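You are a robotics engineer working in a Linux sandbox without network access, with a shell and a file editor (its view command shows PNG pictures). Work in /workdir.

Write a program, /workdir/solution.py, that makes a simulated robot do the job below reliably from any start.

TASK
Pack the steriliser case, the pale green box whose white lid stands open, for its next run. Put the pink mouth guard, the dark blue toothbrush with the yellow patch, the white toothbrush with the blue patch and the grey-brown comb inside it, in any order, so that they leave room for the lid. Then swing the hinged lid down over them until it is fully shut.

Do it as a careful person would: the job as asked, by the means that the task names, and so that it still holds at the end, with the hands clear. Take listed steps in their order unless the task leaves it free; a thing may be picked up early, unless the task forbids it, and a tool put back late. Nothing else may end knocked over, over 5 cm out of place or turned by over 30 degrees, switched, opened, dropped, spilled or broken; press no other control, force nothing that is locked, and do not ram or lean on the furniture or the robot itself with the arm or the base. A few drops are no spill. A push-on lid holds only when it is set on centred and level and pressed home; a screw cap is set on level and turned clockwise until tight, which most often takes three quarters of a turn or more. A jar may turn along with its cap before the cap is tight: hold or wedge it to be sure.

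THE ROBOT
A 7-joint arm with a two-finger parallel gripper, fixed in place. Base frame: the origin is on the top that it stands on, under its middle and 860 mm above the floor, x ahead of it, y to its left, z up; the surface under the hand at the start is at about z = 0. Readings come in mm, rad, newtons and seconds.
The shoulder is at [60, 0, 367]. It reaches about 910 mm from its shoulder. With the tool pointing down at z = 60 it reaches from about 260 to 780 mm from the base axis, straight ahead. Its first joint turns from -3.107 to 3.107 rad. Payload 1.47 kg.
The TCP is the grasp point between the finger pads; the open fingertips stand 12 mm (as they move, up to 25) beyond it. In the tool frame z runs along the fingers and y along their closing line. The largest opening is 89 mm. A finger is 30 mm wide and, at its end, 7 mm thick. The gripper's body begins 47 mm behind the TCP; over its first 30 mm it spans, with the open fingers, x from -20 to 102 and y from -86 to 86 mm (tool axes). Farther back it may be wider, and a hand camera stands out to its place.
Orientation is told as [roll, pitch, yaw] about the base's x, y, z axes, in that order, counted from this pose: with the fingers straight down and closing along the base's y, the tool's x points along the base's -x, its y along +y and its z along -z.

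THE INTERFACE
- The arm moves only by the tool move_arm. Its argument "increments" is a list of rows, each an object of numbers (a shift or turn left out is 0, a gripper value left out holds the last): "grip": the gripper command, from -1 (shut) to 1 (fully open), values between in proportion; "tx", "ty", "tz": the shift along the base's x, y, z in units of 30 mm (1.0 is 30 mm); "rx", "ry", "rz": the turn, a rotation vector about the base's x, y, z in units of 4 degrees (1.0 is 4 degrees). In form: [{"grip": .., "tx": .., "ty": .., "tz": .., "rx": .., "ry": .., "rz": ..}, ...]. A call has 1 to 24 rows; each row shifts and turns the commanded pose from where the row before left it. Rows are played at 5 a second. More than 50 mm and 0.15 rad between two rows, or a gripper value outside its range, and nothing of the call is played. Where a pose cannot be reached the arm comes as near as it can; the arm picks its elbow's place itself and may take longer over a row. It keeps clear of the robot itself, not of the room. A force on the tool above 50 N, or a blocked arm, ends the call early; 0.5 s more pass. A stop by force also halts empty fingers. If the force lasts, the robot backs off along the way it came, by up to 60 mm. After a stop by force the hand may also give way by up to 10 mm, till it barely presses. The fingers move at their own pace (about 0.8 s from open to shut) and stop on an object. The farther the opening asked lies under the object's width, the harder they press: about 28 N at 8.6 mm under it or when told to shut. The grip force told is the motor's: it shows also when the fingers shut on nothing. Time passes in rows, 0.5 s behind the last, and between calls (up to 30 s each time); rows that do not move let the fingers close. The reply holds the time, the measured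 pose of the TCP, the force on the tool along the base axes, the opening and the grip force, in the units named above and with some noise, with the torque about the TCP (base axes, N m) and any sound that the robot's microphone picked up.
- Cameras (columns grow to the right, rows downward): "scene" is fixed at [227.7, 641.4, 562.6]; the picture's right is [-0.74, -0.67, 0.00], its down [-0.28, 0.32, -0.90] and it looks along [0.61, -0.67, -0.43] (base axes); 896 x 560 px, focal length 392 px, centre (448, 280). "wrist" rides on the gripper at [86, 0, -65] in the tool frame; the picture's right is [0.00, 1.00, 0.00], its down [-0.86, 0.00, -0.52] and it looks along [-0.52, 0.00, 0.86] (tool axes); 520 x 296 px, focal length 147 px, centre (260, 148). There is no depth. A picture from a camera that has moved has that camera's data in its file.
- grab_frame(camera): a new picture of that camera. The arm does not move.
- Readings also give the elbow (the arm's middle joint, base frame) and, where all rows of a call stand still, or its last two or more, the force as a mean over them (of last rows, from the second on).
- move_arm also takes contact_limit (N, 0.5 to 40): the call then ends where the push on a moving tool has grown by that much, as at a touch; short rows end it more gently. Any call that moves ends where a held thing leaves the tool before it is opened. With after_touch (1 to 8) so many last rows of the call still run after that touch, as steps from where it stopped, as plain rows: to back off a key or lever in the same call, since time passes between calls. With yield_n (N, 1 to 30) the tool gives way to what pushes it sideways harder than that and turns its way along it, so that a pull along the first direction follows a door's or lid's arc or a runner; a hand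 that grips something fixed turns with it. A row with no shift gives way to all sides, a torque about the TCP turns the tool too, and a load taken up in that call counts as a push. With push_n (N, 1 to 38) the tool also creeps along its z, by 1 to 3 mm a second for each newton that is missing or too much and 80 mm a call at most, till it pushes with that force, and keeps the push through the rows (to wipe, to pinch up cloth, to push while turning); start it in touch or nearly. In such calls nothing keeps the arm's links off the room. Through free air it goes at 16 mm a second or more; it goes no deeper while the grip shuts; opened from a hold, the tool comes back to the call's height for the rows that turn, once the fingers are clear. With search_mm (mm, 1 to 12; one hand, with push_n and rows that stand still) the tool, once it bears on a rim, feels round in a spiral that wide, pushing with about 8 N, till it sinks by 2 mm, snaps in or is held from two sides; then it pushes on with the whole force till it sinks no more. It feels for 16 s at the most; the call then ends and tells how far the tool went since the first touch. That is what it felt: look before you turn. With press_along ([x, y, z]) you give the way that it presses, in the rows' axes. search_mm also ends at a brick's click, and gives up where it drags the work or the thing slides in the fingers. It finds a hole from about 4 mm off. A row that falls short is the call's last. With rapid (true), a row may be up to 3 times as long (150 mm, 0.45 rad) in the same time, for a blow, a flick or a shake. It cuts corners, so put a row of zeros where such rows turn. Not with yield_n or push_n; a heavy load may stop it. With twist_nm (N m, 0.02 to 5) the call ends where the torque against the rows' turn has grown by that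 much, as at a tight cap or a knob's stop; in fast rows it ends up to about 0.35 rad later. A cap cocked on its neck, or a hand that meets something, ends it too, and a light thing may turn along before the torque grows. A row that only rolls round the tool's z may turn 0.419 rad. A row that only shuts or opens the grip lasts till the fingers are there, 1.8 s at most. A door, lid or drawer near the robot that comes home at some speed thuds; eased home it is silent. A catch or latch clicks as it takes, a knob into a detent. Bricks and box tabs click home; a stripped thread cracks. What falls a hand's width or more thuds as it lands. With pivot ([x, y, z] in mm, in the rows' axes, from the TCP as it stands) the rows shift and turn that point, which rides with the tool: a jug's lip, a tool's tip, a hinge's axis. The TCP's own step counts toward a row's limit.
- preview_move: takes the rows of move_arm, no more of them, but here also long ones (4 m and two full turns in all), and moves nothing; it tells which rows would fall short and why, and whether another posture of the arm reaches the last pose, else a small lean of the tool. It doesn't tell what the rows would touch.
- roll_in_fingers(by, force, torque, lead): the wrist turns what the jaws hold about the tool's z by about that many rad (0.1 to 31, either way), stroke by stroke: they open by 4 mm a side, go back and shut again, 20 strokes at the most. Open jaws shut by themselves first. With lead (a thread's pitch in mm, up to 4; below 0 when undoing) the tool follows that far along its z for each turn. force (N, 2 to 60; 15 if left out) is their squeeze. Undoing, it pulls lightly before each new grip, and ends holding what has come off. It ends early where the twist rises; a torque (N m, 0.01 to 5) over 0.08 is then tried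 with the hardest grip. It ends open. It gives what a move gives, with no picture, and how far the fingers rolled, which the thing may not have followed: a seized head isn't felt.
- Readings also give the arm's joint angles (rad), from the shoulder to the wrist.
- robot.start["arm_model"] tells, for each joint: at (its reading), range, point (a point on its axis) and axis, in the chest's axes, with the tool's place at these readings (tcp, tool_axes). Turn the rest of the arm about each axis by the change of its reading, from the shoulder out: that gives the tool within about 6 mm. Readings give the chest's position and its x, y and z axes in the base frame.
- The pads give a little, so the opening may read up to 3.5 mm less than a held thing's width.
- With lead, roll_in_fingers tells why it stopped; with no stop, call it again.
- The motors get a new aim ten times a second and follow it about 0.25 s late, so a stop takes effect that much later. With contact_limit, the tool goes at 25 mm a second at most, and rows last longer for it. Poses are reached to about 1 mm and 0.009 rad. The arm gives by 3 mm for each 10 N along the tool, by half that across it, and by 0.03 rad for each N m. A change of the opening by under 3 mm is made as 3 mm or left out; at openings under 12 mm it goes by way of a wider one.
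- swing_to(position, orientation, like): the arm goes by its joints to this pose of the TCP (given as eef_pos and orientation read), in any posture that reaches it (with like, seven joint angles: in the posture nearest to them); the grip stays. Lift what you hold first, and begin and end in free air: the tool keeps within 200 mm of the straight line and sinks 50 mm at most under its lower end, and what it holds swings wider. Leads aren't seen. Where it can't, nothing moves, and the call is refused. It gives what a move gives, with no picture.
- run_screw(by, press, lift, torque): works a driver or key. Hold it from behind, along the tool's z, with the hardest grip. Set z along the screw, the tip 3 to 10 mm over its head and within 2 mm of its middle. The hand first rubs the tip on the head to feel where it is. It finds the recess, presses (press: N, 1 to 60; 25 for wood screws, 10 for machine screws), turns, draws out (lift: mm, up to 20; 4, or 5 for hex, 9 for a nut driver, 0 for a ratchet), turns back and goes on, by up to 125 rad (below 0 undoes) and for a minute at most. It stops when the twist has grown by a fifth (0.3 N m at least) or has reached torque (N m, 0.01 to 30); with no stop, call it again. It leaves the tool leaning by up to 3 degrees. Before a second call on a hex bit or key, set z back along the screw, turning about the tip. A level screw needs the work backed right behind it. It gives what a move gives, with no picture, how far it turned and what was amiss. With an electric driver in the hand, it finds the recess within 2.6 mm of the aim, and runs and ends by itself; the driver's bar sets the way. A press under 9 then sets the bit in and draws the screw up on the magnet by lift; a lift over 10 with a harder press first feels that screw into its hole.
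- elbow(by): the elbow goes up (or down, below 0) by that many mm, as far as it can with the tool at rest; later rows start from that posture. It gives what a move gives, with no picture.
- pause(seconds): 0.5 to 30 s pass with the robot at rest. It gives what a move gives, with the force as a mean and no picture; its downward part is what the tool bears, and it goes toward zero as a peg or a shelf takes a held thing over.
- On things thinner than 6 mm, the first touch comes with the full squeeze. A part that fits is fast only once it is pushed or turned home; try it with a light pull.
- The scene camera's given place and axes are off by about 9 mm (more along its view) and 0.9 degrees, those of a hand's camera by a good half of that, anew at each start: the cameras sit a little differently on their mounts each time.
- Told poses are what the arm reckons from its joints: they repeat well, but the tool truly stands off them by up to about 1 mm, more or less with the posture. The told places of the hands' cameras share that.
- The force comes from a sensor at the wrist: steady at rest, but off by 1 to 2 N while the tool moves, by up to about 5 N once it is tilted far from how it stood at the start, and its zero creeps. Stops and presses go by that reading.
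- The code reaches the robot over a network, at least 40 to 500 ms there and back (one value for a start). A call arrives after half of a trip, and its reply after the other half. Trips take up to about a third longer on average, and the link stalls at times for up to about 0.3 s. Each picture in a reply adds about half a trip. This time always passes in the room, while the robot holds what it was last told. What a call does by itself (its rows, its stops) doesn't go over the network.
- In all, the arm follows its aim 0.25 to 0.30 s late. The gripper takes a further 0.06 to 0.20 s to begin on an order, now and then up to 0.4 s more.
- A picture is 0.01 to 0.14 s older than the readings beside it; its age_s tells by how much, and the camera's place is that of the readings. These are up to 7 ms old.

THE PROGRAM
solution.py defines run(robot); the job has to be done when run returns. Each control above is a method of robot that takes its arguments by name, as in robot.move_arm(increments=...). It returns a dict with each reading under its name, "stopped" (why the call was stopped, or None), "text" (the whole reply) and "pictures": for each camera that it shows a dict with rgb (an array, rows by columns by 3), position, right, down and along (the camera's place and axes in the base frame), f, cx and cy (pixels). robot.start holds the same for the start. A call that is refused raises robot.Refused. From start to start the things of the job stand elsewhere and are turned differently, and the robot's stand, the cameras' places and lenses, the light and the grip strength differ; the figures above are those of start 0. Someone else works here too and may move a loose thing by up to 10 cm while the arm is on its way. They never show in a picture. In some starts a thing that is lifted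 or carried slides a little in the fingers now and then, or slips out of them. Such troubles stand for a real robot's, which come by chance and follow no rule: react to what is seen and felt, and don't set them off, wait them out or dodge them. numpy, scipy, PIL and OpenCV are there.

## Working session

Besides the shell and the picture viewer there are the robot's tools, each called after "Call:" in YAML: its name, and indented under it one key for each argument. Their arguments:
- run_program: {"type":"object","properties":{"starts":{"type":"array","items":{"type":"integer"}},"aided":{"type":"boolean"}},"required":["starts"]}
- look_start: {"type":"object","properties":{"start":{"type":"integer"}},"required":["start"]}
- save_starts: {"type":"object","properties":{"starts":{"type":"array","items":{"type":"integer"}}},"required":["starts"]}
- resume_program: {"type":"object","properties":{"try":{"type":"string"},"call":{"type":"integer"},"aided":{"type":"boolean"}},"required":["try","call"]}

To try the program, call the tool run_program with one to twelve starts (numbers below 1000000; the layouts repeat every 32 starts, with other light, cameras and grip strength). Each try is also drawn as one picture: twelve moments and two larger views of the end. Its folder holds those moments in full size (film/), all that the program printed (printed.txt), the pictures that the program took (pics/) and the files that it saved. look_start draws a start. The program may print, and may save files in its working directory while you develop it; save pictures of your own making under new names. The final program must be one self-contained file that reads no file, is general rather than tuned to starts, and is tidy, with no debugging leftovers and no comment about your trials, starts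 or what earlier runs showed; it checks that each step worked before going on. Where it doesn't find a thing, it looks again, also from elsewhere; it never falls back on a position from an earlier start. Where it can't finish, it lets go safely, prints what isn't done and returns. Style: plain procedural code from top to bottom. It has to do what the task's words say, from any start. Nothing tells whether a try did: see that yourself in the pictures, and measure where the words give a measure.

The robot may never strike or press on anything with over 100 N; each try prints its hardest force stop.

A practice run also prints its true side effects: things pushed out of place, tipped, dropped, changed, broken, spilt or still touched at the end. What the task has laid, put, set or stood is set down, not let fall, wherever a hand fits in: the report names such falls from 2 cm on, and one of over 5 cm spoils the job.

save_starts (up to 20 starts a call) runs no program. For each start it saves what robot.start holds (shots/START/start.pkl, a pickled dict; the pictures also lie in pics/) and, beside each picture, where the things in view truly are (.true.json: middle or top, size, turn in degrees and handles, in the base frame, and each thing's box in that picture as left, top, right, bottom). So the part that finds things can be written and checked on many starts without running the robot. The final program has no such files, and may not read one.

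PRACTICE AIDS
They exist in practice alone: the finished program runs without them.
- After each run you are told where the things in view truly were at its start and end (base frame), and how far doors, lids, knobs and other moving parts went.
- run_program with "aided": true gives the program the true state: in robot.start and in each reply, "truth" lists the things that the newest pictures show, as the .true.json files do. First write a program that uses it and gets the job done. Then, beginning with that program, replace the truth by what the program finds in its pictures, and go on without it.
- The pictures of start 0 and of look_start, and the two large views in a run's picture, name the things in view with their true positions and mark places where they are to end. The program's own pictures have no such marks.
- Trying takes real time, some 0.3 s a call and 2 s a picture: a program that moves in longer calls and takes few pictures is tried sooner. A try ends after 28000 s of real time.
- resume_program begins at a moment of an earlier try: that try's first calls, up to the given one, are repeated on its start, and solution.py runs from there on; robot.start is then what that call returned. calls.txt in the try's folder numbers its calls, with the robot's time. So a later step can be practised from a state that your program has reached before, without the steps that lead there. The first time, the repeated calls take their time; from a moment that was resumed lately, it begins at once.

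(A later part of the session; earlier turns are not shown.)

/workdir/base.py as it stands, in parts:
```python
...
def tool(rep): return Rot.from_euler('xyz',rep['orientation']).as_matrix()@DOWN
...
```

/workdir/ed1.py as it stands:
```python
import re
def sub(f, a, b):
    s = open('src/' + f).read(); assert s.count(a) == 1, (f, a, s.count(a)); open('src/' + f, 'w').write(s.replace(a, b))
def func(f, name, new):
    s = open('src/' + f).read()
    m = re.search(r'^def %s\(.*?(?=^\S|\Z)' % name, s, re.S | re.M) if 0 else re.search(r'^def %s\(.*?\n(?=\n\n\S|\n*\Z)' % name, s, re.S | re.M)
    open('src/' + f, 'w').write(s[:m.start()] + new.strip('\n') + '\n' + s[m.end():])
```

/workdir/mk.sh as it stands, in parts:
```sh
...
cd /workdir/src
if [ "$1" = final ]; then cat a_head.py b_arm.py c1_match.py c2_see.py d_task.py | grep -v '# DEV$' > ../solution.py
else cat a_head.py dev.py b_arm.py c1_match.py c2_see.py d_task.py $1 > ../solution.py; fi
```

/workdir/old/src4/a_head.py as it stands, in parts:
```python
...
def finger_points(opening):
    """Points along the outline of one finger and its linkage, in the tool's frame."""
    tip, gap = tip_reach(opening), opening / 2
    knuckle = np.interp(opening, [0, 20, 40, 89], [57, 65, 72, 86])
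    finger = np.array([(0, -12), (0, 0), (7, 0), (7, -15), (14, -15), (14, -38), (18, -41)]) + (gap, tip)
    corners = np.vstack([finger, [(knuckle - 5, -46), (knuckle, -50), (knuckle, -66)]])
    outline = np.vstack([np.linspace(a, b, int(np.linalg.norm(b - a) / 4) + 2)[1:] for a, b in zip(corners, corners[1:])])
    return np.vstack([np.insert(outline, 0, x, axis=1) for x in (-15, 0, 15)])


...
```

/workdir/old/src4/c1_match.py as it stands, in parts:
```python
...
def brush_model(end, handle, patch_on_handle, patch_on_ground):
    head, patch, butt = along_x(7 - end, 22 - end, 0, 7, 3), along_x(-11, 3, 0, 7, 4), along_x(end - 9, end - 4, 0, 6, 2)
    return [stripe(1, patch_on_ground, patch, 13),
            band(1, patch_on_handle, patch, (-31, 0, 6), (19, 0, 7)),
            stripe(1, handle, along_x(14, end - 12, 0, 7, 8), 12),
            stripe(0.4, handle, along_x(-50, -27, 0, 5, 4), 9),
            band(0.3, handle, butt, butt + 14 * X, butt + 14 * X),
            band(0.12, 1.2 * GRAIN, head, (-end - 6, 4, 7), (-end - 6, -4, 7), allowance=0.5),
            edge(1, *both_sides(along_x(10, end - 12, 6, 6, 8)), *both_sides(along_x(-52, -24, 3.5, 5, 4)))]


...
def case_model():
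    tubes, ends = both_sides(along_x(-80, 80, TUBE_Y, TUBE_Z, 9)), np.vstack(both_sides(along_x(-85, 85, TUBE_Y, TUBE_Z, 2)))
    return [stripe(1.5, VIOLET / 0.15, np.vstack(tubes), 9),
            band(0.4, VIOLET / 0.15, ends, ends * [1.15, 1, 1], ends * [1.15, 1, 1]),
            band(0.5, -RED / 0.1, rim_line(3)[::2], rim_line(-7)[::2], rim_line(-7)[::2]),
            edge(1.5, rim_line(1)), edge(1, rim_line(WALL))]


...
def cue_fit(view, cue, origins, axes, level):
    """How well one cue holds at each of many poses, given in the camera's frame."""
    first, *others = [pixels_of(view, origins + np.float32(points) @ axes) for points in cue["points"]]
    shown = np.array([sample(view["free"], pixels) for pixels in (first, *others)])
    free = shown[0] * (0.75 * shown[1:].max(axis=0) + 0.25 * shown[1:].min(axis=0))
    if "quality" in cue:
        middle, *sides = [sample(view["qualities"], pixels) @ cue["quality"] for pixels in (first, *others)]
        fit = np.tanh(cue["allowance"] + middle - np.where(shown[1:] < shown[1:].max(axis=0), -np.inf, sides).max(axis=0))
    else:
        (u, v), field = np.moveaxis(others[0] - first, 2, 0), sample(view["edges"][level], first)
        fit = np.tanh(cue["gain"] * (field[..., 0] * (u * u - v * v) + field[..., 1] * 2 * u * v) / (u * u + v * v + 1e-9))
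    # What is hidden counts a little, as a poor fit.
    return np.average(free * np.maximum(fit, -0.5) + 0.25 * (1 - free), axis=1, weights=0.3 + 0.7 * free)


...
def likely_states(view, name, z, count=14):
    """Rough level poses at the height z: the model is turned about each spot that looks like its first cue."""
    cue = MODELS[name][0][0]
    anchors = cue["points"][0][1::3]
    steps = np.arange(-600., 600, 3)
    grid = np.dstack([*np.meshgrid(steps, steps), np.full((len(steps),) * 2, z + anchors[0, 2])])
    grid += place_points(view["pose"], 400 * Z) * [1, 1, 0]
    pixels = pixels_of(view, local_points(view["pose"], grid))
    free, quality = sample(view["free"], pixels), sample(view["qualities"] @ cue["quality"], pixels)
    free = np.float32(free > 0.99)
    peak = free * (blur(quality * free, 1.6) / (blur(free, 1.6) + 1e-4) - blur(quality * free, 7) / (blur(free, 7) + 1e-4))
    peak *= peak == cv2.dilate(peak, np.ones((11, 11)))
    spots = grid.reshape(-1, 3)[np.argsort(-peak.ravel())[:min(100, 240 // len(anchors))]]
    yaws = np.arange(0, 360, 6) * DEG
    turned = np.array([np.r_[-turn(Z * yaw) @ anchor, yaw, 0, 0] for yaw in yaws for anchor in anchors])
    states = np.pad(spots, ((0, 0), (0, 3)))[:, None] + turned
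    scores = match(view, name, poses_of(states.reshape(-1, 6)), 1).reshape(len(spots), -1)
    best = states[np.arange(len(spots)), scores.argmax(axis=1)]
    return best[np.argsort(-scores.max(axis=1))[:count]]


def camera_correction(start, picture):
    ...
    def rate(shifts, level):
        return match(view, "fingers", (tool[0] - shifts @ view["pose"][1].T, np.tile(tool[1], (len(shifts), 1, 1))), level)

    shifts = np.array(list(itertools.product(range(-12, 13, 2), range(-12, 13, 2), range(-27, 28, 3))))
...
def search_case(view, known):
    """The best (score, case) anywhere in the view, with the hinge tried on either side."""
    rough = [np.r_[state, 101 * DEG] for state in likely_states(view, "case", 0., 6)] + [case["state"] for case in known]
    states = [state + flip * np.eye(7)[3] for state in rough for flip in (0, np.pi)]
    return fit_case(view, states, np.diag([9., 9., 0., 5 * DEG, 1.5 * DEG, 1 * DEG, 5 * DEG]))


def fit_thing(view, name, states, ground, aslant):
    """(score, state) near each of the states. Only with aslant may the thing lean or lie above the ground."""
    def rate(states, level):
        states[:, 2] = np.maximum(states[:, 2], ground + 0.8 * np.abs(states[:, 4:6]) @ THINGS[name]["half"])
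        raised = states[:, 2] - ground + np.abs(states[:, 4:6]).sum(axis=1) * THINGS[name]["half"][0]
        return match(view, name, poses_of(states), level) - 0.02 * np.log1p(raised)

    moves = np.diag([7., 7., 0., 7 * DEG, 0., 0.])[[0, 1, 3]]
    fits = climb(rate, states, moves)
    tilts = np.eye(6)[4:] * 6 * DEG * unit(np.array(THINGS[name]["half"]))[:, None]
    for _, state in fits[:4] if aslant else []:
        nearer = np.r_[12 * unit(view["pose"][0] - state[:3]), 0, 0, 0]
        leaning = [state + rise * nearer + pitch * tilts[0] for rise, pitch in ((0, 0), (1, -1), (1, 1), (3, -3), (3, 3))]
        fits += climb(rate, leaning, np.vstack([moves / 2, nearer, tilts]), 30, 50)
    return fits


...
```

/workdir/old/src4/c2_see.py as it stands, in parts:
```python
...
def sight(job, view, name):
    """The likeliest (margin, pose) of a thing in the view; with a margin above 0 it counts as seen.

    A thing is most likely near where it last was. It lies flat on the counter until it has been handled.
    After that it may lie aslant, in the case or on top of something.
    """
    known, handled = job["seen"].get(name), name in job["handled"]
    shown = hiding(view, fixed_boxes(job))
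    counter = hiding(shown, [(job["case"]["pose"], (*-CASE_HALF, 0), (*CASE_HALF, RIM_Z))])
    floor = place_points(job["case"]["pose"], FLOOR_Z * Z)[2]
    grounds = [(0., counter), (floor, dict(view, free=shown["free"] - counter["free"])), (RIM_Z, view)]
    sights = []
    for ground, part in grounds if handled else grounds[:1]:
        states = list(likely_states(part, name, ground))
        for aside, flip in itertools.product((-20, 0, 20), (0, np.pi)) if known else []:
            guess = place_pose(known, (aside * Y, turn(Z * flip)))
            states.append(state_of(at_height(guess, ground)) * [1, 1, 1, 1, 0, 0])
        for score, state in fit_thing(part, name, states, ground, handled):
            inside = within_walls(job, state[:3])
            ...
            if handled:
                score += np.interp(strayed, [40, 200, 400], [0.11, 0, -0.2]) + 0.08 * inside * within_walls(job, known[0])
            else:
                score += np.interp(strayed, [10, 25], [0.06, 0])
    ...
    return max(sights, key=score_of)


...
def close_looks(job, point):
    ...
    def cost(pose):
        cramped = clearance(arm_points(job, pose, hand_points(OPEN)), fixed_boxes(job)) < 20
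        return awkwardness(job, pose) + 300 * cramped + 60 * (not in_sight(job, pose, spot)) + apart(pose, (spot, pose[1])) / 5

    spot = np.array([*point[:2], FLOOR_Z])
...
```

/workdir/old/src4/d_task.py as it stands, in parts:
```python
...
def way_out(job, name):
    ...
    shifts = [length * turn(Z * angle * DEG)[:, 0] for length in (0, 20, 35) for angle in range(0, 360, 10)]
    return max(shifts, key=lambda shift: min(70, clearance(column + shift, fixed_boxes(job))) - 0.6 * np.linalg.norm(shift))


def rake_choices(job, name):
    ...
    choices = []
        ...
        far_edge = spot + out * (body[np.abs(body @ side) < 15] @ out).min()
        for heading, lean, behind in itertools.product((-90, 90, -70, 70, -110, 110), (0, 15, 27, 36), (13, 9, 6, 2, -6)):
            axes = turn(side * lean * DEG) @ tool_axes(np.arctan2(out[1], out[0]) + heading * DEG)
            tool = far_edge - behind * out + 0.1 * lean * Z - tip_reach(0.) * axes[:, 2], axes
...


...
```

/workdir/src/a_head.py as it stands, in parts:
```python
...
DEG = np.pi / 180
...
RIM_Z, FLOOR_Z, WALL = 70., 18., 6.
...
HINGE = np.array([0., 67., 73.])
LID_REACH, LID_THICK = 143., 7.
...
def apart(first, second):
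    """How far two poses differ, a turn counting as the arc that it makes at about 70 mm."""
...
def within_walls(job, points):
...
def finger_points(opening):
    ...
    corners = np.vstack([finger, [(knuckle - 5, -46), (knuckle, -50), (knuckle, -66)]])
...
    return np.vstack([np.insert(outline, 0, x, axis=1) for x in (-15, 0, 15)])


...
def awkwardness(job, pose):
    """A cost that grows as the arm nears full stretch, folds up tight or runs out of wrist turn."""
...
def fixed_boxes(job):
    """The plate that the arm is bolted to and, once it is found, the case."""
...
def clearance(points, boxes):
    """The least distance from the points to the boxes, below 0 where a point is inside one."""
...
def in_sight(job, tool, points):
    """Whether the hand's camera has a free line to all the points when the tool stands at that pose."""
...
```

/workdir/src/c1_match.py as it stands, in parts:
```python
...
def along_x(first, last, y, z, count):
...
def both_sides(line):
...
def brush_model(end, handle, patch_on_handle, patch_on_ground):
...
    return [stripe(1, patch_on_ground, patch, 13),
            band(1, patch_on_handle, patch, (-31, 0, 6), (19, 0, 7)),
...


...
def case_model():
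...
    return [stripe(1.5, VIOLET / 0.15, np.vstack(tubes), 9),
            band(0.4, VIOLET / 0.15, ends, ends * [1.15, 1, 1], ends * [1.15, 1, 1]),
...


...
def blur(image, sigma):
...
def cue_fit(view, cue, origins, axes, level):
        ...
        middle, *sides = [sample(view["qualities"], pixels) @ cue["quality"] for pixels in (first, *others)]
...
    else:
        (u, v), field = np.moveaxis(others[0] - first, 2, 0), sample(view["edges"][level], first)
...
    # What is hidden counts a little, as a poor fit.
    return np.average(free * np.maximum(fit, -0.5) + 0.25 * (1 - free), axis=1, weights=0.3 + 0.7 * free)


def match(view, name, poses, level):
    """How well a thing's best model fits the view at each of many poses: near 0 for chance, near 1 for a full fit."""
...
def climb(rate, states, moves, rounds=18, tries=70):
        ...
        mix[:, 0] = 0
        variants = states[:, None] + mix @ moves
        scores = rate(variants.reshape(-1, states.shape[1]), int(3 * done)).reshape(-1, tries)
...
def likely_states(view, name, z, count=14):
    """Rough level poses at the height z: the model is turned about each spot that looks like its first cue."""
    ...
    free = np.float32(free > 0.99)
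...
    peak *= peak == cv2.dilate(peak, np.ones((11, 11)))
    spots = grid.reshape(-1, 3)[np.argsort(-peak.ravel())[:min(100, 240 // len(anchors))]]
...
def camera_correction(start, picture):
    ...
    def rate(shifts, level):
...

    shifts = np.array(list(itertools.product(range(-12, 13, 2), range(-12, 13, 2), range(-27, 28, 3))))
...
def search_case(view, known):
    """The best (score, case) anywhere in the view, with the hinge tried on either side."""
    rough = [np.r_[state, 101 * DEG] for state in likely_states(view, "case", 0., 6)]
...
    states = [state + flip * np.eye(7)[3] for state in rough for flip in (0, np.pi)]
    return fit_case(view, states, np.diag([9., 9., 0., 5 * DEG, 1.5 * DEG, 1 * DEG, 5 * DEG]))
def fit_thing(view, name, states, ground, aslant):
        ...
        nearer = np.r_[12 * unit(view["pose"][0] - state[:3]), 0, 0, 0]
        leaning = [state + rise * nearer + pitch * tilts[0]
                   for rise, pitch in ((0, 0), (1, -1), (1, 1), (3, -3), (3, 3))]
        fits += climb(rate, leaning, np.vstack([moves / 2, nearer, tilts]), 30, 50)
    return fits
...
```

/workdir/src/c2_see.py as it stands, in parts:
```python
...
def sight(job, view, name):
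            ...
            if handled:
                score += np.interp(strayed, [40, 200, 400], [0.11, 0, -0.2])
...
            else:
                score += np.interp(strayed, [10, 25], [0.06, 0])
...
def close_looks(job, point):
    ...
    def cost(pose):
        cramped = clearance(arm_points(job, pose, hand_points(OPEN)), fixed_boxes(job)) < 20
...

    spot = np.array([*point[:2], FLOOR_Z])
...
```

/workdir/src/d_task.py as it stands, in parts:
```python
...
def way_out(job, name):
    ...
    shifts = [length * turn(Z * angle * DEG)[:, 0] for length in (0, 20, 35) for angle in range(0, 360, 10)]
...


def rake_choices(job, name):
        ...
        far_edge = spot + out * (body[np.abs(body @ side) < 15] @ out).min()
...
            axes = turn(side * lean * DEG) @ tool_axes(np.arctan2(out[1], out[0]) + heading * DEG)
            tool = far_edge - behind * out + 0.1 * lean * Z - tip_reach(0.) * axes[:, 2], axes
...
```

```bash
cd /workdir && cp -r src old/src4 && cat > e.py <<'E'
from ed1 import *
A,C1,C2,D='a_head.py','c1_match.py','c2_see.py','d_task.py'
sub(A,'''    outline = np.vstack([np.linspace(a, b, int(np.linalg.norm(b - a) / 4) + 2)[1:] for a, b in zip(corners, corners[1:])])
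''','''    sides = zip(corners, corners[1:])
    outline = np.vstack([np.linspace(a, b, int(np.linalg.norm(b - a) / 4) + 2)[1:] for a, b in sides])
''')
sub(A,'''HINGE = np''','''TUBE_Y, TUBE_Z = 51., 53.  # a violet lamp tube runs along each long wall
HINGE = np''')
sub(C1,'TUBE_Y, TUBE_Z = 51., 53.\n','')
sub(C1,'''    head, patch, butt = along_x(7 - end, 22 - end, 0, 7, 3), along_x(-11, 3, 0, 7, 4), along_x(end - 9, end - 4, 0, 6, 2)
''','''    head, patch = along_x(7 - end, 22 - end, 0, 7, 3), along_x(-11, 3, 0, 7, 4)
    butt = along_x(end - 9, end - 4, 0, 6, 2)
''')
sub(C1,'''    tubes, ends = both_sides(along_x(-80, 80, TUBE_Y, TUBE_Z, 9)), np.vstack(both_sides(along_x(-85, 85, TUBE_Y, TUBE_Z, 2)))
''','''    tubes = both_sides(along_x(-80, 80, TUBE_Y, TUBE_Z, 9))
    ends = np.vstack(both_sides(along_x(-85, 85, TUBE_Y, TUBE_Z, 2)))
''')
sub(C1,'''        fit = np.tanh(cue["allowance"] + middle - np.where(shown[1:] < shown[1:].max(axis=0), -np.inf, sides).max(axis=0))
''','''        beside = np.where(shown[1:] < shown[1:].max(axis=0), -np.inf, sides).max(axis=0)
        fit = np.tanh(cue["allowance"] + middle - beside)
''')
sub(C1,'''        fit = np.tanh(cue["gain"] * (field[..., 0] * (u * u - v * v) + field[..., 1] * 2 * u * v) / (u * u + v * v + 1e-9))
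''','''        in_line = (field[..., 0] * (u * u - v * v) + field[..., 1] * 2 * u * v) / (u * u + v * v + 1e-9)
        fit = np.tanh(cue["gain"] * in_line)
''')
sub(C1,'''    peak = free * (blur(quality * free, 1.6) / (blur(free, 1.6) + 1e-4) - blur(quality * free, 7) / (blur(free, 7) + 1e-4))
''','''    close, around = [blur(quality * free, sigma) / (blur(free, sigma) + 1e-4) for sigma in (1.6, 7)]
    peak = free * (close - around)
''')
sub(C1,'''        return match(view, "fingers", (tool[0] - shifts @ view["pose"][1].T, np.tile(tool[1], (len(shifts), 1, 1))), level)
''','''        poses = tool[0] - shifts @ view["pose"][1].T, np.tile(tool[1], (len(shifts), 1, 1))
        return match(view, "fingers", poses, level)
''')
sub(C1,'''    rough = [np.r_[state, 101 * DEG] for state in likely_states(view, "case", 0., 6)] + [case["state"] for case in known]
''','''    rough = [np.r_[state, 101 * DEG] for state in likely_states(view, "case", 0., 6)]
    rough += [case["state"] for case in known]
''')
sub(C1,'''        leaning = [state + rise * nearer + pitch * tilts[0] for rise, pitch in ((0, 0), (1, -1), (1, 1), (3, -3), (3, 3))]
''','''        leaning = [state + rise * nearer + pitch * tilts[0]
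                   for rise, pitch in ((0, 0), (1, -1), (1, 1), (3, -3), (3, 3))]
''')
s=open('src/'+C1).read().replace('trials','variants'); open('src/'+C1,'w').write(s)
sub(C2,'''                score += np.interp(strayed, [40, 200, 400], [0.11, 0, -0.2]) + 0.08 * inside * within_walls(job, known[0])
''','''                score += np.interp(strayed, [40, 200, 400], [0.11, 0, -0.2])
                score += 0.08 * (inside and within_walls(job, known[0]))
''')
sub(C2,'''        return awkwardness(job, pose) + 300 * cramped + 60 * (not in_sight(job, pose, spot)) + apart(pose, (spot, pose[1])) / 5
''','''        hidden = not in_sight(job, pose, spot)
        return awkwardness(job, pose) + 300 * cramped + 60 * hidden + np.linalg.norm(pose[0] - spot) / 5
''')
sub(D,'''    return max(shifts, key=lambda shift: min(70, clearance(column + shift, fixed_boxes(job))) - 0.6 * np.linalg.norm(shift))
''','''    boxes = fixed_boxes(job)
    return max(shifts, key=lambda shift: min(70, clearance(column + shift, boxes)) - 0.6 * np.linalg.norm(shift))
''')
sub(D,'''        for heading, lean, behind in itertools.product((-90, 90, -70, 70, -110, 110), (0, 15, 27, 36), (13, 9, 6, 2, -6)):
''','''        stances = itertools.product((-90, 90, -70, 70, -110, 110), (0, 15, 27, 36), (13, 9, 6, 2, -6))
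        for heading, lean, behind in stances:
''')
E
./py e.py && sh mk.sh && ./py mock.py 3 | cut -c1-100 && sh mk.sh final && awk 'length>120{print FNR": "length}' solution.py; python3 -c "import solution" && md5sum solution.py
```

```text
The case is packed and its lid is shut.
3 sim 292 cpu 16 calls 108 looks 19
  grasp mouth guard ([-3.0, -8.0], 120, 0, 0, 0, 31) -5.8 twist 9
bb205c5950310f75fc69810ab473026d  solution.py
```

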